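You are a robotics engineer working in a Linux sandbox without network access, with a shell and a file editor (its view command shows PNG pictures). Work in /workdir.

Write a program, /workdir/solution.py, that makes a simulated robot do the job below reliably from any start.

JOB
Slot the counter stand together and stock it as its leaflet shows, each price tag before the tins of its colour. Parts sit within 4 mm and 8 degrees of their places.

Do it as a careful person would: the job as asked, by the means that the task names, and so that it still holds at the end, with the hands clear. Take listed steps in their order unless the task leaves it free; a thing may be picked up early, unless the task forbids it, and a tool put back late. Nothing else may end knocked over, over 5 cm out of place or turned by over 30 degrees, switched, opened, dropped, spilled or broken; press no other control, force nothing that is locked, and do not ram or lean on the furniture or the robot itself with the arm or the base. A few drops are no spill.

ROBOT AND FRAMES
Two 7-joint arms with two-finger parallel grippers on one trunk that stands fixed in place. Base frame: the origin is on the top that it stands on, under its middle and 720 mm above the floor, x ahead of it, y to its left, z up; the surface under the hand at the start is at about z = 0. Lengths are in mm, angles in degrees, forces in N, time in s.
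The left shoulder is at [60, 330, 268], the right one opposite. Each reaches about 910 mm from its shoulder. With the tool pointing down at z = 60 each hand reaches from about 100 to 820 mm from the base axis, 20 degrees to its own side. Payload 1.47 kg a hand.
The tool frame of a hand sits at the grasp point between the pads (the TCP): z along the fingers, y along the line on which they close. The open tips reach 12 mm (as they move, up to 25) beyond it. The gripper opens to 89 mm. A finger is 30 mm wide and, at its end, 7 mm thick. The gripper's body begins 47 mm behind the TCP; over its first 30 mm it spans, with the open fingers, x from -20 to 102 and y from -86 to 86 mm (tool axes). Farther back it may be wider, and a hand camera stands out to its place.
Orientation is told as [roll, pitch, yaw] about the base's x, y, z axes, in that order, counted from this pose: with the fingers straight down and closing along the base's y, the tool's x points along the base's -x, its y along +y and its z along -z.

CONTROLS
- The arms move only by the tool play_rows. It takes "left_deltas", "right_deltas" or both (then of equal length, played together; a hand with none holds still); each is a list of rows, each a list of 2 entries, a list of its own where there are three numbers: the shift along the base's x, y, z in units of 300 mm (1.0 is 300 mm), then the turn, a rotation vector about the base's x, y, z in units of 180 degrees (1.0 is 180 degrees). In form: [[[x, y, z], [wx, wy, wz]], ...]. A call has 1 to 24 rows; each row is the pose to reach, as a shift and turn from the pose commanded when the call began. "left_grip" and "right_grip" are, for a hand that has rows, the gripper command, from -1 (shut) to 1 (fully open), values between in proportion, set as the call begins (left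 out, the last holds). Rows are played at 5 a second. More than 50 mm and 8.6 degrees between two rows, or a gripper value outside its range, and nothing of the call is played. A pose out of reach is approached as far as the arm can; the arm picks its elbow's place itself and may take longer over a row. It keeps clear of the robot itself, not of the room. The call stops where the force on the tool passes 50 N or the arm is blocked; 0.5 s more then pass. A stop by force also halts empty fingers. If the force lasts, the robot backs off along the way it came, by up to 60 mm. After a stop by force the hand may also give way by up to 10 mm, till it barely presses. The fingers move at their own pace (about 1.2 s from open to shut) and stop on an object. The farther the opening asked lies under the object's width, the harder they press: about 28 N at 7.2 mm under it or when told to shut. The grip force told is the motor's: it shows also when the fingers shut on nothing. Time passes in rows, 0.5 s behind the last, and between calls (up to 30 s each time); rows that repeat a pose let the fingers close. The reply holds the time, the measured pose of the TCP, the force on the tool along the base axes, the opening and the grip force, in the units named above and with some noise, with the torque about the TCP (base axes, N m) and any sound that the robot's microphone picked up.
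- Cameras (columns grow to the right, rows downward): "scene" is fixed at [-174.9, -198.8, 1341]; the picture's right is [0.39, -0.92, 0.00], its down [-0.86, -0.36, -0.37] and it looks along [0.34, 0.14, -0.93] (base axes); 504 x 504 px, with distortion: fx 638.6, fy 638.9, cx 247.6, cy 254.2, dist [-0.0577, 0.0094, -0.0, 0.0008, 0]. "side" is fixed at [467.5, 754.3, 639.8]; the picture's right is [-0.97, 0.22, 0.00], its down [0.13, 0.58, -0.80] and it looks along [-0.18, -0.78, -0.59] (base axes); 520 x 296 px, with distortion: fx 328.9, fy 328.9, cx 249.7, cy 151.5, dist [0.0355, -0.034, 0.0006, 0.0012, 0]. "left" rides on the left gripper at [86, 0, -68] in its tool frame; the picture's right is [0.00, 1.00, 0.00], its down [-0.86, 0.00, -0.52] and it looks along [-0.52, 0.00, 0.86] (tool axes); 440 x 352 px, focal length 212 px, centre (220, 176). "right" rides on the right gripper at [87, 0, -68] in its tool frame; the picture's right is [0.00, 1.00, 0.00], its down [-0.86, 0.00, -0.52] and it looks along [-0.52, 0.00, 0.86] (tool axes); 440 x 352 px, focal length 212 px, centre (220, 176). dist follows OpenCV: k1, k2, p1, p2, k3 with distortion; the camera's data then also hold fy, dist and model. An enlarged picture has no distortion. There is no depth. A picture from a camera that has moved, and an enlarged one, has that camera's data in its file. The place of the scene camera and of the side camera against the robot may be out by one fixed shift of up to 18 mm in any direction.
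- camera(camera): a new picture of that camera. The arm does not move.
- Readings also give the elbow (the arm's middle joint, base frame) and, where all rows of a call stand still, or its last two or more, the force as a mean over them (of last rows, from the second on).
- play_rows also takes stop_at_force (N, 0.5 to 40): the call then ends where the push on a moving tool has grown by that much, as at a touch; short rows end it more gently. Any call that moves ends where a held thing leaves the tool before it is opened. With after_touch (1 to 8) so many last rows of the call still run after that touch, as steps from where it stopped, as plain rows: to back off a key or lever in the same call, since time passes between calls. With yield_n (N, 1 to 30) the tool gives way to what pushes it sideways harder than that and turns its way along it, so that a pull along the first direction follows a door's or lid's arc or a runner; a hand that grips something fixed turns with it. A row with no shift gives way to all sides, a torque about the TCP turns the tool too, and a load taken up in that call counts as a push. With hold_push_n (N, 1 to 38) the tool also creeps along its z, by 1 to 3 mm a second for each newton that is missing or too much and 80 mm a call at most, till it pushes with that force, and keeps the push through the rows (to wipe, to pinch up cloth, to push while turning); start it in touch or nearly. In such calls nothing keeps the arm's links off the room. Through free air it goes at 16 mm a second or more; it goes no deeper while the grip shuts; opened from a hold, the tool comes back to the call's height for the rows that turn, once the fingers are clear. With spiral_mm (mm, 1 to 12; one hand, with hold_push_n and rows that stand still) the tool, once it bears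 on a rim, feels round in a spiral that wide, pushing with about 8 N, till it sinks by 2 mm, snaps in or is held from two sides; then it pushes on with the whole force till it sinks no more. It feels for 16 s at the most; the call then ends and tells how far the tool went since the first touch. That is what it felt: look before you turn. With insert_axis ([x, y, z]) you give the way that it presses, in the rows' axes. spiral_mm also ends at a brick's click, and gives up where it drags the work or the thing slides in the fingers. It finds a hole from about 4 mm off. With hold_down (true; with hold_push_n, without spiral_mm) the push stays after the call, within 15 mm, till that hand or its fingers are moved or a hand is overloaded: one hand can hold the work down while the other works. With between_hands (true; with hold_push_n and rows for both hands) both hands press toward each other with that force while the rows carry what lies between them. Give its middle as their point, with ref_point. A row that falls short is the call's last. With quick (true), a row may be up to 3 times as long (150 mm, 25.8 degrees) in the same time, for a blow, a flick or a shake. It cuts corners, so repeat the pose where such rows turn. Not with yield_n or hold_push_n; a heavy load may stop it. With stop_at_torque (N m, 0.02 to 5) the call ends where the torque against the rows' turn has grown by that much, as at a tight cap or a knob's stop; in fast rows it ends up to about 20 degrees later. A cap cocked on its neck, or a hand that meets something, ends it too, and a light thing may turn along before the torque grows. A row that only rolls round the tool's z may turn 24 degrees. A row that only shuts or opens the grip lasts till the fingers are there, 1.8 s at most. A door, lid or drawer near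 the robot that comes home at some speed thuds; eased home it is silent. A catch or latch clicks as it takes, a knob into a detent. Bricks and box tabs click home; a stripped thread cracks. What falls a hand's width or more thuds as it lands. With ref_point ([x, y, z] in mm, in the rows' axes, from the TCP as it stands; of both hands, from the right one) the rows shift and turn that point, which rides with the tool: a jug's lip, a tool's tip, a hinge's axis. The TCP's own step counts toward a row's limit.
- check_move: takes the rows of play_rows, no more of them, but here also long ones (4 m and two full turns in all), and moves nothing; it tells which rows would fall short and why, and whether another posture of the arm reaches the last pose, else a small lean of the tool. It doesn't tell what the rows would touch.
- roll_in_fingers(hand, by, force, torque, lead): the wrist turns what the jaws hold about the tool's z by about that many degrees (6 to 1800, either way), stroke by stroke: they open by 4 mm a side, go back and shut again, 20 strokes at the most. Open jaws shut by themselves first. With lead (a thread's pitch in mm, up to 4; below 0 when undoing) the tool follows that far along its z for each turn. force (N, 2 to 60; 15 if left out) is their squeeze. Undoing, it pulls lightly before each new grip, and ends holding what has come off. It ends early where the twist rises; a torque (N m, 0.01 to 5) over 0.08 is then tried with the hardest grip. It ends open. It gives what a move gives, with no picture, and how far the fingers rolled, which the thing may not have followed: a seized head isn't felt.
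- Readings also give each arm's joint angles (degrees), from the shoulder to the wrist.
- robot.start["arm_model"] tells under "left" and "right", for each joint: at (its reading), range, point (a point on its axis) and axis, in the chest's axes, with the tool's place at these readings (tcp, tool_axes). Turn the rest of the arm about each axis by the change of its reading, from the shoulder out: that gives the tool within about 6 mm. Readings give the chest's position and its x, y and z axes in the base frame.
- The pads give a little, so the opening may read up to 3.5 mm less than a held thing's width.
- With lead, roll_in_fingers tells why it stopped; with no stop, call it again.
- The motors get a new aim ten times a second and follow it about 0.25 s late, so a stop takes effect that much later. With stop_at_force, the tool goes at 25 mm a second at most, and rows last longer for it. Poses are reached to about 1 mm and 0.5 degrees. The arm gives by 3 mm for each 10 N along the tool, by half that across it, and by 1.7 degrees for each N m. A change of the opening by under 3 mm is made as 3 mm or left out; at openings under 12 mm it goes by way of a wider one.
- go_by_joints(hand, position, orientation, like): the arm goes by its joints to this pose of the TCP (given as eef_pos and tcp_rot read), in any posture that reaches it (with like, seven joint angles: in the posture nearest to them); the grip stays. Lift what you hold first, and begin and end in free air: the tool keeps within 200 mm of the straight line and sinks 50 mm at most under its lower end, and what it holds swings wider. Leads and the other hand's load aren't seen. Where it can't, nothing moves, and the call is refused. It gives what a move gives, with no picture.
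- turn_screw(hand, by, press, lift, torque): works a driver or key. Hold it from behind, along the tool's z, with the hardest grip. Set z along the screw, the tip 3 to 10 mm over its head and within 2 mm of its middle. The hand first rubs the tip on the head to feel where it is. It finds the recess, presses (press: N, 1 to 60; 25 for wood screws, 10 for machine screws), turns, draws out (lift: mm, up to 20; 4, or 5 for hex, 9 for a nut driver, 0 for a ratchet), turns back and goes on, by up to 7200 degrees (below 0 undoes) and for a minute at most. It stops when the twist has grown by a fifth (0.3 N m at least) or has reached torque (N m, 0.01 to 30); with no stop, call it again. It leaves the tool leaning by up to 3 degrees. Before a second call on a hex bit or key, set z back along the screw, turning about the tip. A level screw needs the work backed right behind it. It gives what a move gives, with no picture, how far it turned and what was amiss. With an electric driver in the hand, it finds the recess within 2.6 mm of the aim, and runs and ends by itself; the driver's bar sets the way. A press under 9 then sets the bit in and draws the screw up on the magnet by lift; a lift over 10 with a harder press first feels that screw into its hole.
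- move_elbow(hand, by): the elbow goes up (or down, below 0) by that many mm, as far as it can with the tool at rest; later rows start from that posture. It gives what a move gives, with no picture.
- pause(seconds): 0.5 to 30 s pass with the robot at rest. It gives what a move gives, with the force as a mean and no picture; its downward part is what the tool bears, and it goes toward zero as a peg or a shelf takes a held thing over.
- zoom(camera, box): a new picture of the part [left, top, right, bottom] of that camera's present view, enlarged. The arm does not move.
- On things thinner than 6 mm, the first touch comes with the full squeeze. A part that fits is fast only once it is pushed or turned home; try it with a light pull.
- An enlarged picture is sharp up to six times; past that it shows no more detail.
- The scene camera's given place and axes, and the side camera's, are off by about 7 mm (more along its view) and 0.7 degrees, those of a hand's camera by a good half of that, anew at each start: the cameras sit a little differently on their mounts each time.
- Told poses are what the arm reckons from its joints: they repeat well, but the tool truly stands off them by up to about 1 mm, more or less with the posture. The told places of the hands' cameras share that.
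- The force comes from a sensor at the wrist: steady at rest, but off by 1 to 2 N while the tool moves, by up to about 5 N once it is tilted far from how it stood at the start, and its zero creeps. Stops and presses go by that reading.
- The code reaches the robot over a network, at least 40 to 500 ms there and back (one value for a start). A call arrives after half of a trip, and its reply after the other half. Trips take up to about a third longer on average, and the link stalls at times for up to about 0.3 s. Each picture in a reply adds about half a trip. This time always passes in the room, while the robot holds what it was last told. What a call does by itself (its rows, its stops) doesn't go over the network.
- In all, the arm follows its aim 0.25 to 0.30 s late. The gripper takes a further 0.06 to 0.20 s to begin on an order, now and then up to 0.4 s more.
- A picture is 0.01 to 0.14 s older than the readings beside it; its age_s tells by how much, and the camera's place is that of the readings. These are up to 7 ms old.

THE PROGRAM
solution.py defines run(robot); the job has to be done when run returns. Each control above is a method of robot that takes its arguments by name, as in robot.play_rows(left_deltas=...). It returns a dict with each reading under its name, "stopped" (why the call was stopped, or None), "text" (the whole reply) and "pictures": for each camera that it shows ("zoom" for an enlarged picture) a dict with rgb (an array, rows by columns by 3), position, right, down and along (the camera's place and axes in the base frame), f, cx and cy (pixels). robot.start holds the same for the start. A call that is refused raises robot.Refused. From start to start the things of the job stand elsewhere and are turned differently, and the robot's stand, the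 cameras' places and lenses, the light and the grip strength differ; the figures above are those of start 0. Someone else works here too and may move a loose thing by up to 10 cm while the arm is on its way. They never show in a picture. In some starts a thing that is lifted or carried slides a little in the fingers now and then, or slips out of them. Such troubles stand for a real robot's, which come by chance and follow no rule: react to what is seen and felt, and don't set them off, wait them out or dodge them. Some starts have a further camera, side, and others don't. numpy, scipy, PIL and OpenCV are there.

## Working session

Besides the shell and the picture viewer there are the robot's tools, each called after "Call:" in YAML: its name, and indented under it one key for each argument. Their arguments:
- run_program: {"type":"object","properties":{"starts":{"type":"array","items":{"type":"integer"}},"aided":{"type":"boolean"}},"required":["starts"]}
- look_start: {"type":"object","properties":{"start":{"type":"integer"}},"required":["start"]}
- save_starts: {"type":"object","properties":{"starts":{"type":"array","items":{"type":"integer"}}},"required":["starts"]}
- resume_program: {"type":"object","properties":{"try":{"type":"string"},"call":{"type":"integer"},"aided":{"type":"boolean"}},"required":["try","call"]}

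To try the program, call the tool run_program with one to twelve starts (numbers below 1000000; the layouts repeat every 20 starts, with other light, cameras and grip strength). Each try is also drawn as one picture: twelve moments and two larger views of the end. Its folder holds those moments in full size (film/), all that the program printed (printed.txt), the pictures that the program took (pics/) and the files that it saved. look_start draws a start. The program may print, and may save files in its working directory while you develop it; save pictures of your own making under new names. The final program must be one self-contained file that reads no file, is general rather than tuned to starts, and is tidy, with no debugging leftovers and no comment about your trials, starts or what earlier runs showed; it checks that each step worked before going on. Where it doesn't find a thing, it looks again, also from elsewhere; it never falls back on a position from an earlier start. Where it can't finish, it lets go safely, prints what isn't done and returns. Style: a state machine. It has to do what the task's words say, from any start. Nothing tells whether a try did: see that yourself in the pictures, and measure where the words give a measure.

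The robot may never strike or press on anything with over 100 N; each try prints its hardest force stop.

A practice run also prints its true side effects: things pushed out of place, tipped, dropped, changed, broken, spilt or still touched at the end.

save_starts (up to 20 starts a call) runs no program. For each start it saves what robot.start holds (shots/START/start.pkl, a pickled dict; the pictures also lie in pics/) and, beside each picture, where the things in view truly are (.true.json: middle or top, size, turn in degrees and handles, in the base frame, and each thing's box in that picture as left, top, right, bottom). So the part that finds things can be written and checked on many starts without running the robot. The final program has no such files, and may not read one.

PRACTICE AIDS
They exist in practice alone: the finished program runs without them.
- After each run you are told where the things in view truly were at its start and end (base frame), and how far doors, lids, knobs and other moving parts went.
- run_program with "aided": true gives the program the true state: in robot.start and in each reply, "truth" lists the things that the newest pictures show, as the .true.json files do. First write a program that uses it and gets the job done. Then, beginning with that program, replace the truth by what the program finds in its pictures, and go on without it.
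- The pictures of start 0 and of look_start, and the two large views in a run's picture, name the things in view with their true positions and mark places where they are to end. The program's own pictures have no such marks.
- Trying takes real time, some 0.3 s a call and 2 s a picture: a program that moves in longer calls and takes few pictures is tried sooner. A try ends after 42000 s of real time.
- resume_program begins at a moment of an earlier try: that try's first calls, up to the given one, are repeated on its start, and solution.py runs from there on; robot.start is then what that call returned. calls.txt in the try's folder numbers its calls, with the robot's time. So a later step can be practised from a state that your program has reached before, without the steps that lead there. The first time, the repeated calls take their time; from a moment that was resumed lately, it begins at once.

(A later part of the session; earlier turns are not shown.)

```bash
cd /workdir && cat src/85_planner.py src/70_grips.py src/65_seats.py
```

```text
# ----------------------------------------------------------------- planner

class Planner:
    """Chooses the next move: a part into its seat, or else whatever makes that possible."""

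    SLIDE = 108  # how far a board can be slid along its row of the rack and still stand

    def __init__(self, cell, layout):
        self.cell, self.layout = cell, layout

    def others(self, part, without=()):
        return [body for body in self.cell.obstacles() if body is not part and body not in without]

    def move_to(self, part, goals, without=(), any_grip=False):
        return best_move(self.cell.arms.values(), part, goals, self.others(part, without), any_grip)

    def free_rows(self, board):
        """Poses in the empty rows of the rack, each with a cost."""
        rows = pose_of(grid([0], span(2 * RACK_PITCH, RACK_PITCH), [RACK_TOP + board.shape.high[2]]))
        poses = (self.layout.rack.pose @ rows[:, None] @ yaws([0, 180])).reshape(-1, 4, 4)
        rooms = room_for(apply(poses, board.shape.feelers), 0, self.others(board, [self.layout.rack]), 90)
        return [(pose, 0.3 * (90 - room)) for pose, room in zip(poses, rooms) if room > 20]

    def spare_goals(self, part, tilts=(0,)):
        """Poses on the bare table with room all round, each with a cost; for a board, in the rack."""
        if part in self.layout.boards:
            return self.free_rows(part)
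        places = grid(np.arange(130, 500, 15), np.arange(-540, 540, 15), [30])
        room = np.min([room_for(places[:, None] + np.outer((-25, 10, 60), Z), 0, self.others(part), 100)]
                      + [norm((places - shoulder(hand))[:, :2]) - 140 for hand in HANDS], 0)
        costs = np.where(room > 45, 0.05 * norm(places - part.place) + 0.5 * (100 - room)
                         + 0.3 * np.maximum(250 - norm(places - self.layout.foot.place), 0), np.inf)
        goals = []
        while len(goals) < 70 * len(tilts) and costs.min() < np.inf:
            place = places[costs.argmin()]
            for tilt, turn in itertools.product(tilts, span(180, 18)[1:]):
                pose = pose_of(place, (heading(part.pose) + turn) * Z) @ pose_of(turn=tilt * X)
                goals.append((moved(pose, -apply(pose, part.shape.corners)[:, 2].min() * Z),
                              costs.min() + 0.05 * abs(turn)))
            costs[norm(places - place) < 90] = np.inf
        return goals

    def lying_goals(self, part):
        """Spare poses, lying on the table, from which a leaning gripper can stand a tag or tin up."""
        goals = [goal for goal in self.spare_goals(part, (90, -90)) if sum(apart(goal[0], part.pose)) > 45]
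        tools = np.reshape([frame(pose[:3, 3] + 8 * Z, end * pose[:3, 0], -Z - pose[:3, 2]) @ pose_of(-28 * Z)
                            for end in (-1, 1) for pose, _ in goals], (-1, 4, 4))
        later = [handicaps(arm, tools, 50, 55, self.others(part)) for arm in self.cell.arms.values()]
        return [(pose, cost + 3 * more) for (pose, cost), more in zip(goals, np.reshape(later, (4, -1)).min(0))
                if more < np.inf]

    def pass_on(self, board, goals, seat, without):
        """A move that passes a fallen board to the other hand, which seats it or else puts it in the rack."""
        for goals, seat in ((goals, seat), (self.free_rows(board), None)):
            move = goals and best_hand_over(self.cell.arms.values(), board, goals, self.others(board, without))
            if move:
                move.then.seat, move.cost = seat, move.cost + 200
                return move
        return None

    def advance(self, part, seat, without=()):
        """A move into the seat, or one that brings a part that lies about to where it can be taken better."""
        goals = [(self.layout.foot.pose @ pose, cost) for pose, cost in seat.poses(part.shape)]
        move = self.move_to(part, goals, without)
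        if move:
            move.seat = seat
        elif not self.layout.stands_ready(part):
            move = self.move_to(part, self.spare_goals(part), without, any_grip=True) or (
                self.pass_on(part, goals, seat, without) if part in self.layout.boards
                else self.move_to(part, self.lying_goals(part), without, any_grip=True))
        return move

    def put_aside(self, move):
        """The move changed, so that it sets the part in hand down in a spare place."""
        goals, grip, bodies = self.spare_goals(move.part), inv(move.arm.hold), self.others(move.part)
        costs = [cost + handicaps(move.arm, (goal @ grip)[None], move.width + move.play, 70, bodies)[0]
                 for goal, cost in goals]
        if min(costs, default=np.inf) == np.inf:
            return None
        return replace(move, goal=goals[np.argmin(costs)][0], grip=grip, seat=None, slides=False, then=None)

    def clear_way(self, part, seat):
        """A move that takes away a neighbour which leaves the gripper no room at the part."""
        loose = [other for other in self.layout.parts
                 if other is not part and other.base is None and other.pose is not None]
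        near = sorted((other.distance(part.corners, 90).min(), index) for index, other in enumerate(loose))
        blockers = [loose[index] for distance, index in near if distance < 90]
        if not self.advance(part, seat, blockers):
            return None
        for other in blockers[::-1]:
            fewer = [blocker for blocker in blockers if blocker is not other]
            if fewer and self.advance(part, seat, fewer):
                blockers = fewer
        moves = (self.slide(blocker, part, seat) if blocker in self.layout.boards and self.layout.stands_ready(blocker)
                 else self.move_to(blocker, self.spare_goals(blocker), any_grip=True) for blocker in blockers)
        return next(filter(None, moves), None)

    def slide(self, board, part, seat):
        """The move along its row of the rack by which a board best makes room for a part."""
        start, rack, options = board.pose, self.layout.rack.pose, []
        for end in (-self.SLIDE, self.SLIDE):
            goal = moved(start, (end - apply(inv(rack), board.place)[0]) * rack[:3, 0])
            others = [body for body in self.cell.known() if body not in (board, self.layout.rack)]
            if room_for(apply(goal, board.shape.feelers)[None], 0, others)[0] > 20:
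                move = self.move_to(board, [(goal, 0)])
                board.pose = goal
                after = self.advance(part, seat)
                board.pose = start
                if move and after:
                    move.cost, move.slides = move.cost + after.cost, True
                    options.append(move)
        return min(options, key=lambda move: move.cost, default=None)

    def next_move(self, seat):
        parts = [part for part in self.layout.parts if part.name == seat.name and part.base is None]
        moves = list(filter(None, (self.advance(part, seat) for part in parts)))
        move = (min(moves, key=lambda move: move.cost, default=None)
                or next(filter(None, (self.clear_way(part, seat) for part in parts)), None))
        if move is None:
            raise Setback(f"there is no way to take the {seat.name}")
        return move


# ------------------------------------------------------------------- grips

MOST_LEAN = 66
PASSING_WAY = 90  # from how far a hand comes straight up to a part that the other holds out


@dataclass
class Grips:
    """Ways to hold a shape: tool poses in its frame, its width between the pads, and costs."""
    poses: np.ndarray
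    width: float
    play: float  # by how much the fingers stand wider before and after
    costs: np.ndarray


def grips_on(corners, frames, play, anchor, leans, offsets, depths, least_area):
    """Grips on a convex block, with the pads across the y axis of each of the frames."""
    corners = apply(inv(frames[0]), corners)
    width, outline = np.ptp(corners[:, 1]), ConvexHull(corners[:, ::2]).equations
    face = grid(*(np.arange(low + 0.5, high) for low, high in zip(corners.min(0)[::2], corners.max(0)[::2])))
    face = np.insert(face[(face @ outline[:, :2].T + outline[:, 2] < 0).all(-1)], 1, 0, axis=1)
    poses, costs = [], []
    for lean, offset in itertools.product(leans, offsets):
        tool = pose_of(anchor, lean * Y) @ pose_of(offset * X) @ DOWN
        local = apply(inv(tool), face)
        under_pad = np.abs(local[:, 0]) < 14
        for depth in depths if under_pad.any() else ():
            tip = local[under_pad, 2].min() + depth
            touched = face[under_pad & (local[:, 2] < tip - 1)]
            if len(touched) >= least_area:
                lever = abs(touched[:, 0].mean() - face[:, 0].mean())
                poses.append(tool @ pose_of((tip - tip_reach(width)) * Z))
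                costs.append(0.5 * lever + 0.25 * abs(lean) + 40 * least_area / len(touched))
    poses = frames[:, None, None] @ np.array(poses) @ yaws([0, 180])[:, None]
    return Grips(poses.reshape(-1, 4, 4), width, play, np.tile(costs, 2 * len(frames)))


def edge_grips(shape):
    """Grips across the upper and lower edges of a board that lies flat; for a side, towards its low end."""
    corners = grid((-42, -12), (-2.5, 2.5), (SIDE.low[2], side_rim(-12))) if shape is SIDE else shape.corners
    return grips_on(corners, pose_of(corners.mean(0), np.outer((90, -90), X)), 12, 0 * Z, [0],
                    [0] if shape is SIDE else span(100, 20), (3.3, 7, 12), 70)


@lru_cache(maxsize=None)
def grips_for(shape):
    """The grips in which a part can be seated, then those that serve only to pick it up."""
    all_round = span(180, 15)[1:]
    if shape is TIN:
        across = yaws(np.arange(0, 180, 18))
        return [grips_on(TIN.corners, across, 4, 38 * Z, span(54, 9), [0], (18, 24, 31, 38), 330),
                grips_on(TIN.corners, across, 8, 0 * Z, all_round, span(24, 12), (30, 38), 330)]
    if shape is TAG:
        leans = np.r_[span(60, 7.5), 112.5 + span(37.5, 12.5), span(37.5, 12.5) - 112.5]
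        return [grips_on(TAG.corners, yaws([0]), 6, 8 * Z, span(50, 10), span(30, 6), (8, 12, 16, 21, 27), 110),
                grips_on(TAG.corners, yaws([90]), 6, 0 * Z, leans, span(20, 4), np.arange(7, 23, 1.5), 45)]
    anchor = (11, 0, side_rim(11) - 10) if shape is SIDE else (shape.high[2] - 10) * Z
    grips = [grips_on(shape.corners, yaws([0]), 8, anchor, span(50, 10), span(60, 15), (16, 22, 30, 37), 380),
             grips_on(shape.corners, yaws([0]), 10, 0 * Z, all_round, span(120, 20), (18, 28), 300)]
    return grips if shape is CROSS["header"] else [*grips, edge_grips(shape)]


@dataclass
class Move:
    """How a part gets to a goal: by which arm and in which grip."""
    cost: float
    part: Body
    goal: np.ndarray
    arm: Arm
    grip: np.ndarray
    width: float
    play: float
    seat: Seat = None  # none where the part is only put aside
    slides: bool = False  # whether it stays in its row of the rack
    then: object = None  # the other arm's Move, where the part is only held out to it


def way_up(tools):
    """The steepest direction along the pads."""
    across = tools[..., :3, 1]
    return unit(Z - across * across[..., 2:])


def clear_height(shape, pose, bodies):
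    """How far the shape has to be lifted from the pose to have room all round."""
    heights = np.arange(55, 240, 15)
    rooms = room_for(apply(moved(pose, np.outer(heights, Z)), shape.feelers), 0, bodies)
    return heights[rooms < 20].max(initial=heights[0] - 15) + 15


def handicaps(arm, tools, gap, height, bodies):
    """What it costs to come down by `height` to each tool pose with that opening; inf if it can't be done."""
    _, firsts, repeats = np.unique(tools.reshape(-1, 16).round(1) + 0.0, axis=0,
                                   return_index=True, return_inverse=True)
    tools = tools[firsts]
    leans = angle(tools[:, :3, 2], -Z)
    lowest = apply(tools, fingers(round(gap)).corners)[..., 2].min(-1)
    costs = np.where((leans < MOST_LEAN) & (lowest > 1.5), 0.2 * leans, np.inf)
    for spot in arm.sore_spots:
        costs += np.clip(60 - np.add(*apart(spot, tools)), 0, 45)
    for lift in (0, height, height / 2):
        left = np.flatnonzero(costs < np.inf)
        if len(left):
            joints = posture(arm.hand, moved(tools[left], lift * way_up(tools[left])))
            costs[left[np.isnan(joints[:, 0])]] = np.inf
            left, joints = left[costs[left] < np.inf], joints[costs[left] < np.inf]
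        for first in range(0, len(left), 200):
            some, postures = left[first:first + 200], joints[first:first + 200]
            others = np.max([arm.elbow_room(postures, rest) for rest in arm.other.rests()[2:]], 0)
            links = np.minimum(arm.link_room(postures, bodies), others) - 4
            hand = hand_room(link_poses(arm.hand, postures)[-1], gap, bodies, 8) - 1
            costs[some] += np.where((links > 0) & (hand > 0), 20 * np.clip(1 - links / 30, 0, 1) ** 2
                                    + 35 * np.clip(1 - hand / 5, 0, 1) ** 2, np.inf)
    return costs[repeats.ravel()]


def best_move(arms, part, goals, bodies, any_grip=False):
    """The cheapest Move of the part to one of the goals (pose, cost) among the other bodies, or None."""
    best = Move(np.inf, *[None] * 6)
    for arm, grips in itertools.product(arms if goals else (), grips_for(part.shape)[:None if any_grip else 1]):
        poses, extras = (np.array(column) for column in zip(*goals))
        gap, lifts = grips.width + grips.play, [clear_height(part.shape, pose, bodies) for pose in (part.pose, poses[0])]
        picks = np.full(len(grips.costs), np.inf)
        apt = np.flatnonzero(angle(poses[:, None, 2, :3], -grips.poses[:, :3, 2]).min(0) < MOST_LEAN)
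        picks[apt] = grips.costs[apt] + handicaps(arm, part.pose @ grips.poses[apt], gap, lifts[0], [*bodies, part])
        bounds = (extras[:, None] + picks).ravel()
        for pairs in np.array_split(np.argsort(bounds), len(bounds) // 400 + 1):
            pairs = pairs[bounds[pairs] < best.cost]
            if not len(pairs):
                break
            ends, holds = poses[pairs // len(picks)], grips.poses[pairs % len(picks)]
            costs = bounds[pairs] + handicaps(arm, ends @ holds, gap, lifts[1], bodies)
            if costs.min() < best.cost:
                best = Move(costs.min(), part, ends[costs.argmin()], arm, holds[costs.argmin()], grips.width, grips.play)
    return best if best.arm else None


def meeting(give, bodies):
    """The best pose in the air for a part to pass from one hand to the other, or None."""
    take, turns = give.then, pose_of(turn=Rotation.random(2000, 0).as_rotvec(degrees=True))
    turns = turns[np.argsort(np.maximum((turns @ give.grip)[:, 2, 2], (turns @ take.grip)[:, 2, 2]))[:120]]
    poses = (pose_of(grid((250, 330), span(120, 120), (220, 320)))[:, None] @ turns).reshape(-1, 4, 4)
    costs = 0.05 * poses[:, 2, 3] + np.where(room_for(apply(poses, give.part.shape.feelers[::4]), 0, bodies) > 35, 0, np.inf)
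    links = []
    for move, height in ((give, 45), (take, PASSING_WAY)):
        costs += handicaps(move.arm, poses @ move.grip, move.width + move.play, height, bodies)
        links += arm_balls(move.arm.hand, np.nan_to_num(posture(move.arm.hand, poses @ move.grip)))
    costs[ball_gaps(*links) < 50] = np.inf
    return poses[costs.argmin()] if costs.min() < np.inf else None


def best_hand_over(arms, part, goals, bodies):
    """The cheapest Move by which one hand picks a board up and passes it to the other, or None."""
    faces, *others = grips_for(part.shape)
    lift, moves = clear_height(part.shape, part.pose, bodies), []
    for arm in arms:
        puts = np.array([cost + faces.costs + handicaps(arm.other, goal @ faces.poses, faces.width + faces.play,
                                                        clear_height(part.shape, goal, bodies), bodies)
                         for goal, cost in goals])
        for grips in others:
            picks = grips.costs + handicaps(arm, part.pose @ grips.poses, grips.width + grips.play, lift, [*bodies, part])
            for pick in np.argsort(picks)[:min(60, (picks < np.inf).sum())]:
                room = ball_gaps(*hand_balls(faces.poses, faces.width), *hand_balls(grips.poses[pick], grips.width))
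                costs = picks[pick] + puts + np.where(room > 1.5 * SELF_MARGIN, np.maximum(40 - room, 0), np.inf)
                goal, put = np.unravel_index(costs.argmin(), costs.shape)
                take = Move(0, part, goals[goal][0], arm.other, faces.poses[put], faces.width, faces.play)
                moves.append(Move(costs.min(), part, None, arm, grips.poses[pick], grips.width, grips.play, then=take))
    for move in sorted(moves, key=lambda move: move.cost)[:40:4]:
        move.goal = meeting(move, bodies) if move.cost < np.inf else None
        if move.goal is not None:
            return move
    return None


# ------------------------------------------------------------------- seats

@dataclass
class Seat:
    """A part's place in the stand, in the foot's frame."""
    name: str
    pose: np.ndarray
    way_in: np.ndarray  # offsets from the place, from just clear of the seat to past all that may catch
    pushes: tuple = (15, 24)  # the forces to try in pressing the part home
    part: Body = None
    tries: int = 0

    @property
    def lead(self):
        return self.way_in[0, 2]

    def way_from(self, height):
        """What is left of the way in, for a part at that height."""
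        passed = max((self.way_in[:, 2] >= height).sum(), 1)
        return [np.minimum(self.way_in[passed - 1], (0, 0, height)), *self.way_in[passed:]]

    def poses(self, shape):
        """The part's poses in this seat that look alike, each with a cost for facing another way."""
        turns = span(180, 18)[1:] if shape is TIN else np.array([0] if shape is SIDE else [0, 180])
        return [(self.pose @ pose_of(turn=turn * Z), 0.06 * abs(turn)) for turn in turns]

    def watched_from(self, foot):
        """Directions from which a part in this seat shows its face."""
        turns = (-35, 0, 35, 145, 180, 215) if "board" in self.name else (-50, -25, 0, 25, 50)
        return [(foot.pose @ self.pose @ pose_of(turn=turn * Z))[:3, :3] @ (0, -1, 0.9) for turn in turns]


def seats_for(flavours):
    """The seats in the order of the leaflet's steps, for the flavours from left to right."""
    def straight(first_mouth, last_mouth):
        return np.outer((first_mouth + 4, last_mouth - 6), Z)

    side_z, groove, clip = PLATE_TOP + SIDE.high[2], GROOVE_TOP - PLATE_TOP, 2 * TAG_HALF[2] - TAG_BRIDGE
    seats = [Seat("side board", pose_of((x, 0, side_z), 90 * Z), straight(groove, groove))
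             for x in (-GROOVE_X, GROOVE_X)]
    for name in ("header", "middle", "front"):
        (y, floor), (height, depth) = SIDE_SLOTS[name], CROSS_BOARDS[name]
        top = side_z + floor - depth + height
        way_in = straight(side_rim(y + MOUTH_HALF) - floor + depth, side_rim(y) - floor)
        if name == "header":  # the sides rock until it holds them, so it straddles them beside their slots first
            way_in = np.array([way_in[0] - 4 * Y, (0, -4, depth - 8), (0, 0, depth - 12), way_in[1]])
        seats.append(Seat(f"{name} board", pose_of((0, y, top - height / 2)), way_in))
    columns = list(zip(flavours, (-RING_X, 0, RING_X)))
    seats += [Seat(f"{flavour} tag", pose_of((x, y, top + TAG_BRIDGE - TAG_HALF[2])), straight(clip, clip))
              for flavour, x in columns]
    ring = straight(RING_HEIGHT, RING_HEIGHT + 2)
    return seats + [Seat(f"{flavour} tin", pose_of((x, row, floor + TIN_HEIGHT / 2)), ring, (8, 16))
                    for row, floor in ((RING_Y, STEP_TOP), (-RING_Y, PLATE_TOP)) for flavour, x in columns]
```

Call:
resume_program:
  try: "021_start20"
  call: 101

```text
start 20: the program ran to its end; ended at 350 s after 76 calls; force stops 0; side effects: none; picture: runs/022_start20/film.png
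truly, at the start (base frame, mm): stand foot middle [317.0, -1.0, 27.0], turned -88.0 degrees; sloping side board middle [318.0, 286.0, 65.0], turned -89.0 degrees; sloping side board middle [362.0, 287.0, 65.0], turned -89.0 degrees; low front board middle [230.0, 285.0, 28.0], turned -89.0 degrees; middle board middle [274.0, 286.0, 32.0], turned -89.0 degrees; header board middle [406.0, 288.0, 86.0], turned -89.0 degrees; strawberry price tag middle [216.0, -348.0, 26.0], turned -91.0 degrees; strawberry wafer tin middle [284.0, -273.0, 52.0], turned -91.0 degrees; strawberry wafer tin middle [358.0, -350.0, 52.0], turned -91.0 degrees; pandan price tag middle [218.0, -196.0, 26.0], turned -91.0 degrees; pandan wafer tin middle [283.0, -349.0, 52.0], turned -91.0 degrees; pandan wafer tin middle [360.0, -198.0, 52.0], turned -91.0 degrees; vanilla price tag middle [217.0, -272.0, 26.0], turned -91.0 degrees; vanilla wafer tin middle [285.0, -197.0, 52.0], turned -91.0 degrees; vanilla wafer tin middle [359.0, -274.0, 52.0], turned -91.0 degrees; strawberry wafer multipack middle [501.0, -406.0, 257.0], turned 87.0 degrees
truly, at the end (base frame, mm): stand foot middle [317.0, -1.0, 27.0], turned -88.0 degrees; sloping side board middle [377.0, -46.0, 56.0], turned 61.0 degrees; sloping side board middle [313.0, 104.0, 69.0], turned 2.0 degrees; low front board middle [230.0, 285.0, 28.0], turned -89.0 degrees; middle board middle [274.0, 286.0, 32.0], turned -89.0 degrees; header board middle [404.0, 395.0, 86.0], turned -89.0 degrees; strawberry price tag middle [216.0, -348.0, 26.0], turned -91.0 degrees; strawberry wafer tin middle [284.0, -273.0, 52.0], turned -91.0 degrees; strawberry wafer tin middle [358.0, -350.0, 52.0], turned -91.0 degrees; pandan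 price tag middle [218.0, -196.0, 26.0], turned -91.0 degrees; pandan wafer tin middle [283.0, -349.0, 52.0], turned -91.0 degrees; pandan wafer tin middle [360.0, -198.0, 52.0], turned -91.0 degrees; vanilla price tag middle [217.0, -272.0, 26.0], turned -91.0 degrees; vanilla wafer tin middle [285.0, -197.0, 52.0], turned -91.0 degrees; vanilla wafer tin middle [359.0, -274.0, 52.0], turned -91.0 degrees; board rack middle [318.0, 286.0, 13.0], turned -89.0 degrees
Setback: dropped.
Setback: the side board slipped out of the fingers.
```

Call:
resume_program:
  try: "021_start20"
  call: 391

```text
start 20: the program ran to its end; ended at 852 s after 67 calls; force stops 0; side effects: none; picture: runs/023_start20/film.png
truly, at the start (base frame, mm): stand foot middle [317.0, -1.0, 27.0], turned -88.0 degrees; sloping side board middle [318.0, 286.0, 65.0], turned -89.0 degrees; sloping side board middle [362.0, 287.0, 65.0], turned -89.0 degrees; low front board middle [230.0, 285.0, 28.0], turned -89.0 degrees; middle board middle [274.0, 286.0, 32.0], turned -89.0 degrees; header board middle [406.0, 288.0, 86.0], turned -89.0 degrees; strawberry price tag middle [216.0, -348.0, 26.0], turned -91.0 degrees; strawberry wafer tin middle [284.0, -273.0, 52.0], turned -91.0 degrees; strawberry wafer tin middle [358.0, -350.0, 52.0], turned -91.0 degrees; pandan price tag middle [218.0, -196.0, 26.0], turned -91.0 degrees; pandan wafer tin middle [283.0, -349.0, 52.0], turned -91.0 degrees; pandan wafer tin middle [360.0, -198.0, 52.0], turned -91.0 degrees; vanilla price tag middle [217.0, -272.0, 26.0], turned -91.0 degrees; vanilla wafer tin middle [285.0, -197.0, 52.0], turned -91.0 degrees; vanilla wafer tin middle [359.0, -274.0, 52.0], turned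 -91.0 degrees; strawberry wafer multipack middle [501.0, -406.0, 257.0], turned 87.0 degrees
truly, at the end (base frame, mm): stand foot middle [317.0, -1.0, 27.0], turned -88.0 degrees; sloping side board middle [313.0, 103.0, 69.0], turned 2.0 degrees; sloping side board middle [321.0, -106.0, 69.0], turned 2.0 degrees; low front board middle [251.0, -4.0, 48.0], turned -88.0 degrees; middle board middle [317.0, -2.0, 74.0], turned -88.0 degrees; header board middle [383.0, 1.0, 138.0], turned -88.0 degrees; strawberry price tag middle [249.0, 59.0, 60.0], turned 92.0 degrees; strawberry wafer tin middle [347.0, 61.0, 93.0], turned -104.0 degrees; strawberry wafer tin middle [358.0, -350.0, 52.0], turned -91.0 degrees; pandan price tag middle [251.0, -5.0, 60.0], turned -87.0 degrees; pandan wafer tin middle [283.0, -349.0, 52.0], turned -91.0 degrees; pandan wafer tin middle [360.0, -198.0, 52.0], turned -91.0 degrees; vanilla price tag middle [254.0, -67.0, 60.0], turned -88.0 degrees; vanilla wafer tin middle [285.0, -197.0, 52.0], turned -91.0 degrees; vanilla wafer tin middle [359.0, -274.0, 52.0], turned -91.0 degrees; counter stand leaflet middle [614.0, 124.0, 133.0], turned -90.0 degrees
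truly, parts that move: cardboard liner flap turns from 0 (shut) to 93 (open) degrees: 93 at the start, 93 to 93 on the way, 93 at the end
Setback: dropped.
Setback: the strawberry tin slipped out of the fingers.
```

```bash
cd /workdir && cat dev/lg.sh dev/full.sh; dev/lg.sh runs/022_start20 0 60 170; echo ------; dev/lg.sh runs/023_start20 0 60 170
```

```text
#!/bin/bash
# lg.sh dir [from state] [to state] [width]: notes without the plain moves
awk "/^== ${2:-0} /,/^== ${3:-99999} /" $1/log.txt | grep -v '^# [0-9]* zoom' | grep -v '^# [0-9]* \(go_b\|play\).*\] *\(OFF [0-9]*\)\? *$' | grep -v '^== [0-9]* \(grasp\|carry\|lower\|release\|check\|recover\|reach\|aim\|slide\)' | sed 's/stopped in row.*the for.*/STOP/; s/\[ */[/g; s/ *\]/]/g; s/\. / /g; s/\.\]/]/g; s/ board//g; s/strawberry/str/g; s/vanilla/van/g; s/pandan/pan/g; s/ cpu.*//; s/-0 /0 /g' | tr -s ' ' | cut -c1-${4:-130}
#!/bin/bash
awk "/^== ${2:-0} /,/^== ${3:-99999} /" $1/log.txt | sed 's/stopped in row.*the for.*/STOP/; s/\[ */[/g; s/ *\]/]/g; s/\. / /g; s/\.\]/]/g; s/ board//g; s/strawberry/str/g; s/vanilla/van/g; s/pandan/pan/g; s/ cpu.*//; s/-0 /0 /g' | tr -s ' ' | cut -c1-${4:-140}
!! SETBACK the side slipped out of the fingers
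== 2 inspect t 212.00 
== 3 choose t 230.00 
 follow stand foot 0.51 [0.2 0.4 0 0 0 0.1] [69 72 113]
search stand foot 8 merit 0.51 [317.4 -1 0 0 0 -87.7] [67.6 72.3 114]
 follow rack 0.74 [-0.5 0.3 0 0 0 0.1] [95 89 88]
search rack 8 merit 0.73 [317.9 286.7 0 0 0 -89.1] [96.4 89.9 88.9]
search side 8 merit 0.00 [242.7 153.2 385 0.1 0.2 -59] [0 0 0]
search side 8 merit 0.10 [402.8 283 64.6 0.1 -0.2 -92.8] [23.6 13.5 65.5]
search side 8 merit 0.33 [420.3 -50 14.5 94.7 -5.4 62.5] [35.2 85 28]
search side 4 merit 0.16 [260.2 151.2 386.8 3.7 0.5 -59.6] [33.7 32.9 68.6]
search side 4 merit 0.30 [405.3 330.1 64.6 0.2 -0.1 92.4] [65.6 38.4 13.7]
search side 4 merit 0.59 [399.3 -37.9 7.2 91.7 -2.9 61.3] [87 98 20.6]
MOVE header left cost 91 [405.8 287.7 85.3 0 0 -89.1] -> [404 396 85.5 0 0 -89.1] grip [0 0 64.6 0 0 0]
 confirm header 0.51 [-1.3 0 -1.1 -0.1 0 -0] [94 55 23]
== 7 set_down t 298.20 header
# 46 play l t 299.50 [404.8 396.2 149.1] [-0.2 0.1 -89.4] F [0.1 -0.4 -0.4] gap 4.80 [-3 -17 -8 148 -3 49 82] STOP
depth -0.93
 confirm header 0.48 [-4.5 -2.8 -0.2 -0.7 0 0.3] [92 46 20]
== 10 choose t 303.90 
MOVE side left cost 56 [361.7 287.1 64.6 -0.1 0 -89.2] -> side grip [41 0 40.1 0 0 -180]
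 confirm side 0.68 [-0.7 0.2 -0.5 0.2 0.1 0.1] [99 78 58]
 gauge side 0.76 2
hold err [1.7 -0.3 1.1 0.2 -0.1 -0]
== 16 press t 340.40 side
# 71 play l t 342.90 [352.3 105.6 108.5] [0 0 -177.8] F [0.1 0 0.6] gap 4.80 [35 -8 2 148 0 40 39] STOP
depth 0.47
 gauge side 0.70 2
sits side True [0 0 0.1 0 0 0.1]
------
!! SETBACK the str tin slipped out of the fingers
== 2 inspect t 728.50 
 gauge side 0.74 8
sits side True [-0.3 -0.2 -0.6 0.5 0.1 0.2]
 gauge side 0.78 8
sits side True [-0.1 -0.1 0.5 0.5 0.1 -0]
 gauge header 0.58 8
sits header True [0.1 -0.1 0.3 0.3 -0.4 0.2]
 gauge middle 0.78 8
sits middle True [0.5 -0.2 -0.4 0.2 -0.2 -0.1]
 gauge front 0.55 8
sits front True [0 -0.1 0.4 -0.2 -0.2 -0]
 gauge str tag 0.68 8
sits str tag True [-0.8 0.1 0.3 0.3 -0.3 179.9]
 gauge pan tag 0.68 8
sits pan tag True [0.3 0 0.5 -0.4 0.3 0.9]
 gauge van tag 0.64 8
sits van tag True [0.7 -0.1 0.6 -0.6 -0.9 0.3]
== 3 choose t 748.80 
 follow tray 0.65 [-1 -0.3 0 0 0 -0.1] [82 86 89]
search tray 8 merit 0.65 [291.4 -271.9 0 0 0 -90.8] [83.2 86.6 89.7]
search str tin 8 merit 0.00 [282.4 -411.5 370 -10.7 -3.9 46.8] [0 0 0]
search str tin 8 merit 0.64 [286.2 -486.9 47.5 0.4 0.4 -90] [73.8 80.2 286.5]
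MOVE str tin right cost 58 [286.2 -486.9 47.5 0.4 0.4 -90] -> str tin grip [0 -1.7 48.5 0 -9 90]
 confirm str tin 0.79 [1.1 1.2 -1.2 0 -0.5 -0] [100 92 123]
 gauge str tin 0.51 2
hold err [0.3 -1.1 1.1 -0.4 0.1 0.2]
== 9 press t 841.80 str tin
# 62 play r t 843.80 [347.3 61.5 139.5] [0 -9.5 2.2] F [-0.3 -0.5 0.5] gap 44.80 [50 6 6 127 -12 42 -117] STOP
depth -0.60
 gauge str tin 0.69 2
sits str tin True [0.4 0.2 -0.7 -0.4 -0.2 0.2]
```

View /workdir/runs/022_start20/film.png

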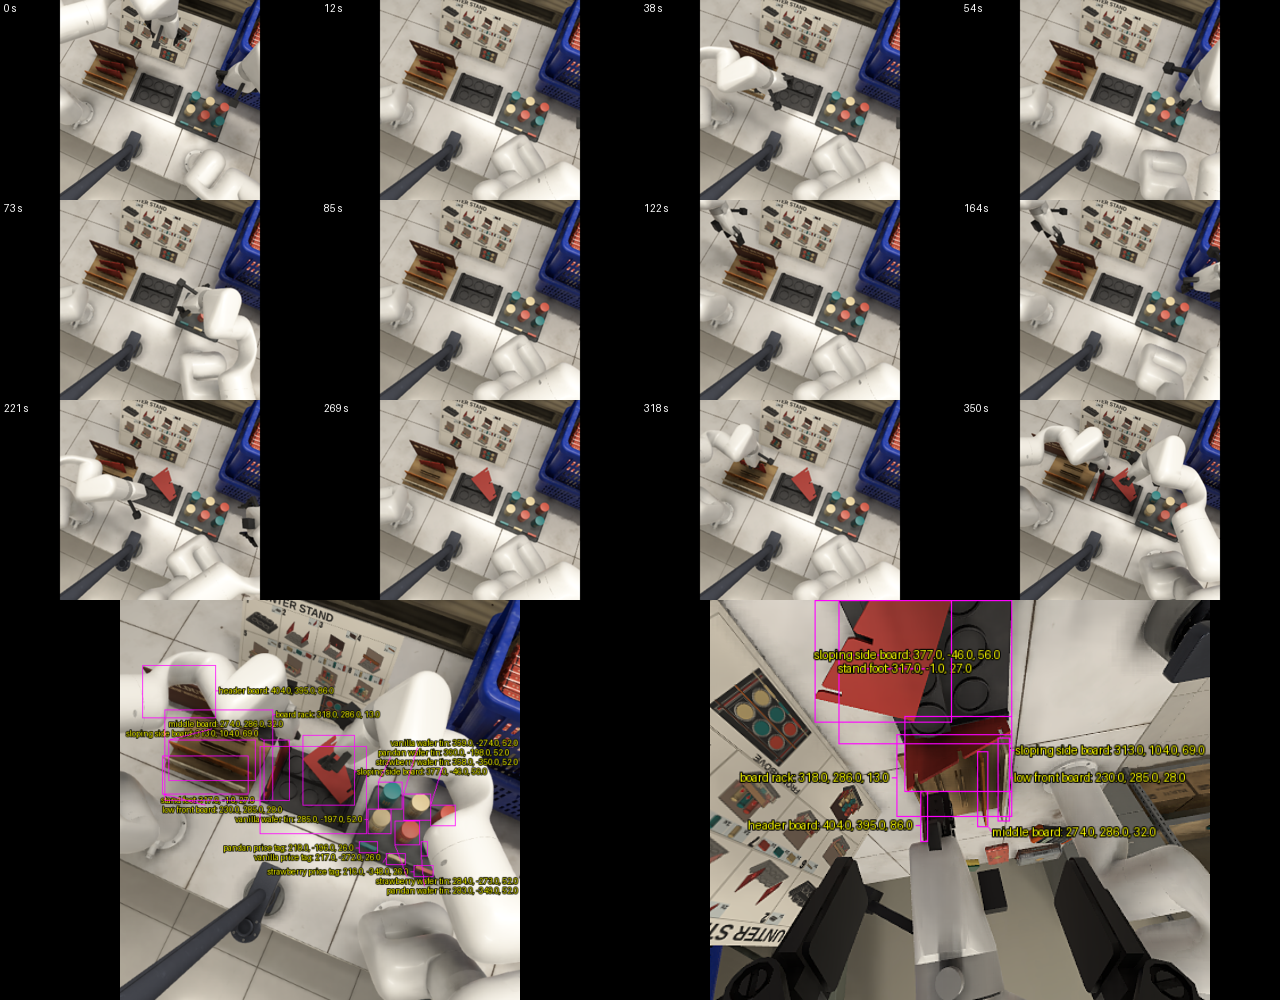

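```bash
cd /workdir && nproc && cat src/40_vision.py dev/rv.py
```

```text
2
# ------------------------------------------------------------------ vision

# Under white light: log(red / green) and log(blue / green), the share of both that is
# left in glare, and the greatest brightness against the table's.
COLOURS = {"strawberry": (0.95, -0.17, 0.3, 2), "pandan": (-1.2, -0.03, 0.17, 2), "vanilla": (0.12, -0.38, 0.6, 2),
           "red": (1.4, -0.2, 0.3, 1), "brown": (0.45, -0.25, 0.6, 0.6), "orange": (0.62, -1.0, 0.65, 2),
           "cream": (0.12, -0.34, 0.65, 2), "wood": (0.27, -0.6, 0.65, 1.2), "grey": (0, 0, 0.65, 0.55),
           "blue": (-0.2, 1.1, 0.5, 1), "paper": (0.02, -0.1, 0.65, 2)}
ANY_WAY = np.ones(6)


def told_pose(picture):
    return frame(picture["position"], picture["down"], picture["along"])


class Camera:
    """A camera; `pose` is how it truly sits against its told place."""

    def __init__(self, name, picture):
        self.name, self.pose, self.cast = name, np.eye(4), np.zeros(2)
        self.whole = View(Station(self, told_pose(picture)), picture)
        self.balance(self.whole)

    def balance(self, view):
        """Learn the colour cast from the bright, pale parts of a wide view."""
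        pale = (view.brightness > 0.6) & (norm(view.chroma) < 0.4)
        if pale.any():
            self.cast = np.median(view.chroma[pale], axis=0)


class Station:
    """Where a camera stood for one or more views, and what parts of the robot were in the way."""

    def __init__(self, camera, pose, screens=()):
        self.camera, self.pose, self.screens = camera, pose, list(screens)


class View:
    """A picture, and how things in the model show in it."""

    def __init__(self, station, picture):
        self.station, self.camera = station, station.camera
        self.focal, self.centre = picture["f"], np.array([picture["cx"], picture["cy"]]) - 0.5
        self.rgb = cv2.GaussianBlur(np.asarray(picture["rgb"], np.float32), (0, 0), 0.7)
        self.size = np.array(self.rgb.shape[1::-1])
        self.maps = {}

    @property
    def eye(self):
        return self.station.pose @ self.camera.pose

    def pixels(self, points):
        local = apply(inv(self.eye), points.reshape(-1, 3)).reshape(points.shape)
        return self.centre + local[..., :2] * (self.focal / np.maximum(local[..., 2:], 1))

    def rays(self, pixels):
        """Directions through the pixels, in the camera's axes."""
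        return np.column_stack([(pixels - self.centre) / self.focal, np.ones(len(pixels))])

    def pixel_size(self, points):
        return np.maximum(apply(inv(self.eye), points)[..., 2], 20) / self.focal

    def read(self, image, points):
        """The image's values where the points show; zero outside it."""
        back = inv(self.eye)
        across, down, depth = back[:3, :3] @ points.reshape(-1, 3).T + back[:3, 3:]
        scale = self.focal / np.maximum(depth, 1)
        column, row = across * scale + self.centre[0] + 0.5, down * scale + self.centre[1] + 0.5
        inside = np.flatnonzero((column > 0) & (column < self.size[0]) & (row > 0) & (row < self.size[1]))
        values = np.zeros(depth.shape + image.shape[2:], np.float32)
        values[inside] = image[row[inside].astype(int), column[inside].astype(int)]
        return values.reshape(points.shape[:-1] + image.shape[2:])

    def sees(self, points, bodies, own=None):
        pixels = self.pixels(points)
        seen = ((pixels > 3) & (pixels < self.size - 4)).all(-1)
        for body in [*bodies, *self.station.screens]:
            if seen.any():
                seen[seen] = ~body.hides(self.eye[:3, 3], points[seen], -0.3 if body is own else 1.2)
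        return seen

    # colours

    @cached_property
    def chroma(self):
        logs = np.log(self.rgb + 6)
        return logs[..., ::2] - logs[..., 1:2]

    @cached_property
    def brightness(self):
        return self.rgb.max(-1) / max(np.percentile(self.rgb[::4, ::4].max(-1), 90), 1)

    def likeness(self, colour):
        """For each pixel, from 0 to 1, how well it has that colour, in light or in shade."""
        if colour not in self.maps:
            *tint, palest, brightest = COLOURS[colour]
            chroma = self.chroma - self.camera.cast
            depth = np.clip(chroma @ tint / max(np.dot(tint, tint), 1e-6), palest, 2.2)
            off = norm(chroma - depth[..., None] * tint) / (0.07 + 0.17 * depth * max(norm(tint), 0.3))
            self.maps[colour] = np.float32((self.brightness < brightest) / (1 + off**4))
        return self.maps[colour]

    def beside(self, colour):
        """For each pixel, how much an edge there speaks for a thing of that colour."""
        if ("beside", colour) not in self.maps:
            near = cv2.dilate(cv2.blur(self.likeness(colour), (3, 3)), np.ones((7, 7)))
            self.maps["beside", colour] = np.minimum(0.3 + near, 1)
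        return self.maps["beside", colour]

    # edges

    @cached_property
    def slopes(self):
        """The squared colour gradient, with its direction as a doubled angle, against the grain."""
        across, down = cv2.Sobel(self.rgb, -1, 1, 0) / 8, cv2.Sobel(self.rgb, -1, 0, 1) / 8
        slopes = np.dstack([(across**2 - down**2).sum(-1), 2 * (across * down).sum(-1)])
        return slopes / np.float32(np.clip(8 * np.percentile(norm(slopes[::3, ::3]), 35), 0.8, 12))

    def edge_map(self, colour, blur):
        """Thin edges by that colour, with their directions, spread over about `blur` pixels."""
        if "thin" not in self.maps:
            power = norm(self.slopes)
            crest = (power / (cv2.dilate(power, np.ones((3, 3))) + 1e-6)) ** 3
            self.maps["thin"] = self.slopes * (crest / (power + 2))[..., None]
        blur = 1.5 ** max(round(np.log(blur) / np.log(1.5)), 0)
        if (colour, blur) not in self.maps:
            edges = self.maps["thin"] * self.beside(colour)[..., None]
            spread = cv2.GaussianBlur(edges, (0, 0), blur) * np.float32(1.8 * blur)
            self.maps[colour, blur] = spread / np.maximum(norm(spread), 1)[..., None]
        return self.maps[colour, blur]

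    def outline(self, body, bodies):
        """The body's edge points in sight, their directions (camera axes) and normals in the picture."""
        into_view = inv(self.eye) @ body.pose
        dots, ways = body.shape.edges(inv(into_view)[:3, 3])
        ways = ways @ into_view[:3, :3].T
        planes = np.cross(unit(apply(into_view, dots)), ways)
        kept = (norm(planes) > 0.2) & self.sees(apply(body.pose, dots), bodies, body)
        return dots[kept], ways[kept], unit(planes[kept, :2])

    def match(self, body, bodies, reach):
        """Edge points of the body, the sight plane of the picture's edge by each, and where there is one."""
        dots, ways, normals = self.outline(body, bodies)
        if not len(dots):
            return dots, ways, np.zeros(0, bool)
        points = apply(body.pose, dots)
        pixels, reach = self.pixels(points), np.clip(reach / self.pixel_size(points), 1.5, 40)[:, None]
        steps = span(np.ceil(reach.max()) + 1, 1)
        spots = np.float32(pixels[:, None] + steps[:, None] * normals[:, None])
        slopes = cv2.remap(self.slopes, spots, None, cv2.INTER_CUBIC)
        strength = np.sqrt(np.maximum(2 * (slopes * doubled(normals)[:, None]).sum(-1) - norm(slopes), 0))
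        before, at, after = strength[:, :-2], strength[:, 1:-1], strength[:, 2:]
        offsets = steps[1:-1] + 0.5 * (after - before) / np.maximum(2 * at - before - after, 1e-6)
        merit = ((at >= before) & (at > after) & (at > 1) & (np.abs(offsets) < reach)) * at / (at + 2)
        merit *= cv2.remap(self.beside(body.colour), spots[:, 1:-1], None, cv2.INTER_LINEAR)
        merit /= 1 + 2 * (offsets / reach) ** 2
        offset = np.take_along_axis(offsets, merit.argmax(-1)[:, None], -1)
        return dots, unit(np.cross(self.rays(pixels + offset * normals), ways)), merit.max(-1) > 0


def doubled(normals):
    return np.stack([normals[..., 0] ** 2 - normals[..., 1] ** 2, 2 * normals[..., 0] * normals[..., 1]], -1)


def thinned(count, most):
    """Indices of at most so many of `count` items, evenly spread."""
    return np.linspace(0, count - 1, min(count, most)).astype(int)


def leverage(pose, points, normals):
    """How far a shift or turn of the pose, in its own axes, moves the points along the normals."""
    moments = np.radians(np.cross(points - pose[:3, 3], normals))
    return np.hstack([normals @ pose[:3, :3], moments @ pose[:3, :3]])


def fit(views, shown, bodies, play, reaches=(2.5, 1.5, 1, 0.7)):
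    """Move things until the edges of the `shown` bodies lie on those in the views.

    `play` gives, for each body, view or camera that may move, how far it may well
    be off in each of its own six directions. Returns the same for what doubt is left.
    """
    things = list(play)
    starts, scale = [thing.pose for thing in things], np.concatenate([play[thing] for thing in things])
    state = np.zeros(len(scale))
    for reach in reaches:
        matches = [(view, body, *view.match(body, bodies, reach)) for view in views for body in shown]
        for _ in range(4):
            stiffness, pull = np.eye(len(state)), -state
            for view, body, dots, planes, found in matches:
                points, normals = apply(body.pose, dots[found]), planes[found] @ view.eye[:3, :3].T
                misses, grain = ((points - view.eye[:3, 3]) * normals).sum(-1), view.pixel_size(points)
                rows = np.zeros((len(points), len(things), 6))
                for index, thing in enumerate(things):
                    if thing in (body, body.base):
                        rows[:, index] = leverage(thing.pose, points, normals)
                    elif thing in (view.station, view.camera):
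                        rows[:, index] = -leverage(view.eye, points, normals)
                rows = rows.reshape(len(points), len(state)) * scale
                weights = (1 + (misses / np.maximum(0.6 * reach, grain)) ** 2) ** -2 / (0.5 + 2 * grain**2)
                stiffness, pull = stiffness + rows.T * weights @ rows, pull - rows.T @ (weights * misses)
            state = state + np.linalg.solve(stiffness, pull)
            for thing, start, step in zip(things, starts, (state * scale).reshape(-1, 6)):
                thing.pose = start @ pose_of(step[:3], step[3:])
    return dict(zip(things, (np.sqrt(np.diag(inv(stiffness))) * scale).reshape(-1, 6)))


def evidence(views, body, bodies, poses, blur):
    """How well the edges, and how well the colour, bear out each of the poses near the body's own."""
    total, weight = np.zeros((2, len(poses))), 0.1
    for view in views:
        dots, _, normals = view.outline(body, bodies)
        skin = body.shape.skin[view.sees(apply(body.pose, body.shape.skin), bodies, body)]
        if len(dots) and len(skin):
            some, share = thinned(len(dots), 200), min(4 * len(dots) / len(body.shape.dots), 1)
            edges = view.edge_map(body.colour, blur / view.pixel_size(body.place))
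            edges = view.read(edges, apply(poses, dots[some]))
            colour = view.read(view.likeness(body.colour), apply(poses, skin[thinned(len(skin), 80)]))
            total += share * np.array([(edges * doubled(normals[some])).sum(-1).mean(-1), colour.mean(-1)])
            weight += share
    return total / weight


def merit_of(views, body, bodies):
    """From 0 to 1, how plainly the views show the body where the model has it."""
    return np.sqrt(max(evidence(views, body, bodies, body.pose[None], 0.6).prod(), 0))


def share_in_sight(views, body, bodies):
    return sum(len(view.outline(body, bodies)[0]) for view in views) / len(body.shape.dots)


def scan(views, body, bodies, poses, blur):
    """Put the body in the one of the poses that best suits the views."""
    body.pose = poses[evidence(views, body, bodies, poses, blur).mean(0).argmax()]


def climb(views, body, bodies, play, rounds=6):
    """Move the body, within about its play, to where it best suits the views; returns its merit there."""
    chance, size = np.random.default_rng(0), norm(body.shape.high - body.shape.low) / 2
    start, state = body.pose, np.zeros(6)
    for turn in range(rounds):
        states = state + chance.normal(size=(300, 6)) * np.linspace(0, 1, 300)[:, None] ** 0.6 * 0.62**turn
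        poses = start @ pose_of(*np.split(states * play, 2, axis=1))
        blur = max(0.3 * 0.62**turn * max(*play[:3], size * np.radians(max(play[3:]))), 0.5)
        best = (evidence(views, body, bodies, poses, blur).mean(0) - 0.002 * (states**2) @ (play > 0)).argmax()
        body.pose, state = poses[best], states[best]
    fit(views, [body], bodies, {body: play / 2}, (2, 1))
    return merit_of(views, body, bodies)


def open_pixels(view, body, bodies, height):
    """1 for each pixel where the body could show at that height, and not be taken for a like one."""
    others = [other for other in bodies if other is not body]
    alike = [other for other in others if other.colour and body.colour
             and norm(np.subtract(COLOURS[other.colour], COLOURS[body.colour])[:2]) < 0.5
             and (other.colour == "grey") == (body.colour == "grey")]
    columns, rows = (np.arange(1.5, size, 4) for size in view.size)
    eye, rays = view.eye[:3, 3], view.rays(grid(rows, columns)[:, ::-1]) @ view.eye[:3, :3].T
    rays *= (height - eye[2]) / np.minimum(rays[:, 2:], -0.1)
    free = view.sees(eye + rays, others)
    for other in alike:
        free &= ~other.hides(eye, eye + 2 * rays, 2)
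    return cv2.resize(np.float32(free).reshape(len(rows), -1), tuple(view.size), interpolation=cv2.INTER_NEAREST)


def search(views, body, bodies, places, turns, play, tries=4):
    """Put the body where it best suits the views, from among the places and turns; returns its merit."""
    shape = body.shape
    marks, some = shape.skin[thinned(len(shape.skin), 40)], thinned(len(shape.dots), 90)
    masks = [open_pixels(view, body, bodies, places[:, 2].mean() + 2) for view in views]
    maps = [np.dstack([mask * view.likeness(body.colour), mask]) for view, mask in zip(views, masks)]

    def coloured(points):
        hits, counts = sum(view.read(image, points).mean(-2) for view, image in zip(views, maps)).T
        return hits / (counts + 0.5)

    def edged(poses):
        dots, ends = apply(poses, shape.dots[some]), apply(poses, shape.dots[some] + shape.ways[some])
        hits = counts = 0
        for view, mask in zip(views, masks):
            edges = view.edge_map(body.colour, 0.35 * max(play[:3]) / view.pixel_size(dots[0, 0])) * mask[..., None]
            hits -= (view.read(edges, dots) * doubled(unit(view.pixels(ends) - view.pixels(dots)))).sum(-1).mean(-1)
            counts += view.read(mask, dots).mean(-1)
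        return hits / (counts + 0.5)

    cloud = np.random.default_rng(0).permutation(apply(turns, marks).reshape(-1, 3))[:32]
    places = places[np.argsort(-coloured(places[:, None] + 0.8 * cloud))[:16000 // len(turns)]]
    poses = (pose_of(places)[:, None] @ turns).reshape(-1, 4, 4)
    poses = poses[np.argsort(-coloured(apply(poses, marks)))[:5000]]
    spots = apply(poses, marks)
    scores, results = coloured(spots) + 1.5 * edged(poses), []
    bodies = [other for other in bodies if other is not body] + [body]
    for _ in range(min(tries, len(poses))):
        body.pose = poses[scores.argmax()]
        scores[norm(spots - spots[scores.argmax()]).mean(-1) < 2 * max(play[:3])] = -1
        merit = climb(views, body, bodies, play)
        taken = any(other.colour == body.colour and other.distance(body.place[None])[0] < 3 for other in bodies[:-1])
        results.append((0 if taken else merit, body.pose))
    merit, body.pose = max(results, key=lambda result: result[0])
    return merit


def read_plan_view(views, leaflet, bodies, poses):
    """Put the leaflet where its picture from above shows best; returns the flavours' order and a score."""
    def spots(xs, ys):
        return apply(poses @ PLAN_VIEW, PLAN_SCALE * grid(xs, ys, [0]))

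    discs, dark = spots((-RING_X, 0, RING_X), (-RING_Y, RING_Y)), spots((-93, -31, 31, 93), (-78, -48, 18, 48, 80))
    tints, darkness, weight = 0, 0, 0.3
    for view in views:
        seen = view.read(open_pixels(view, leaflet, bodies, 45), discs).min(-1)
        likeness = np.dstack([cv2.blur(view.likeness(flavour), (3, 3)) for flavour in FLAVOURS])
        tints = tints + seen[:, None, None] * view.read(likeness, discs)
        darkness = darkness + seen * (view.read(view.brightness, dark) < 0.5).mean(-1)
        weight = weight + seen
    columns = (tints / weight[:, None, None]).reshape(-1, 3, 2, 3).min(2)
    orders = list(itertools.permutations(range(3)))
    scores = np.array([(columns[:, range(3), order].prod(-1) * darkness / weight) ** 0.25 for order in orders])
    order, best = np.unravel_index(scores.argmax(), scores.shape)
    leaflet.pose = poses[best]
    return [FLAVOURS[index] for index in orders[order]], scores.max()


# revive(dir,state) -> job, views of that run by (local) call number; uses the hook's notes
exec(open('/workdir/dev/lib.py').read()); exec(open('/workdir/dev/hook.py').read()); _ECHO=True; six=_six
def unpack(r):
    r=dict(r); r['pictures']={k:{**p,'rgb':cv2.imdecode(p['rgb'],-1)} for k,p in r['pictures'].items()}; return r
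def revive(d,state):
    job=_revive(pickle.load(open(d+'/jobs.pkl','rb'))[state][2],None); cell=job.cell; at=dict(cell.readings); V={}; st=None
    for i,(name,kw,r) in enumerate(pickle.load(open(d+'/calls.pkl','rb'))):
        if isinstance(r,str): continue
        cell.readings.update(r)
        if name!='zoom': st=None; continue
        if st is None or st.camera.name!=kw['camera']: st=cell.station(kw['camera'])
        V[i]=(st,r)
    class Lazy(dict):
        def __getitem__(s,k):
            v=dict.__getitem__(s,k)
            if isinstance(v,tuple): v=s[k]=View(v[0],unpack(v[1])['pictures']['zoom'])
            return v
    cell.readings=at; return job,cell,job.layout,Lazy(V)
def show(views,shown,bodies,w=520,n=3,crop=None): stack([overlay(v,shown,bodies,w,crop=crop) for v in views],min(n,len(views)),'/workdir/my/m.png')
```

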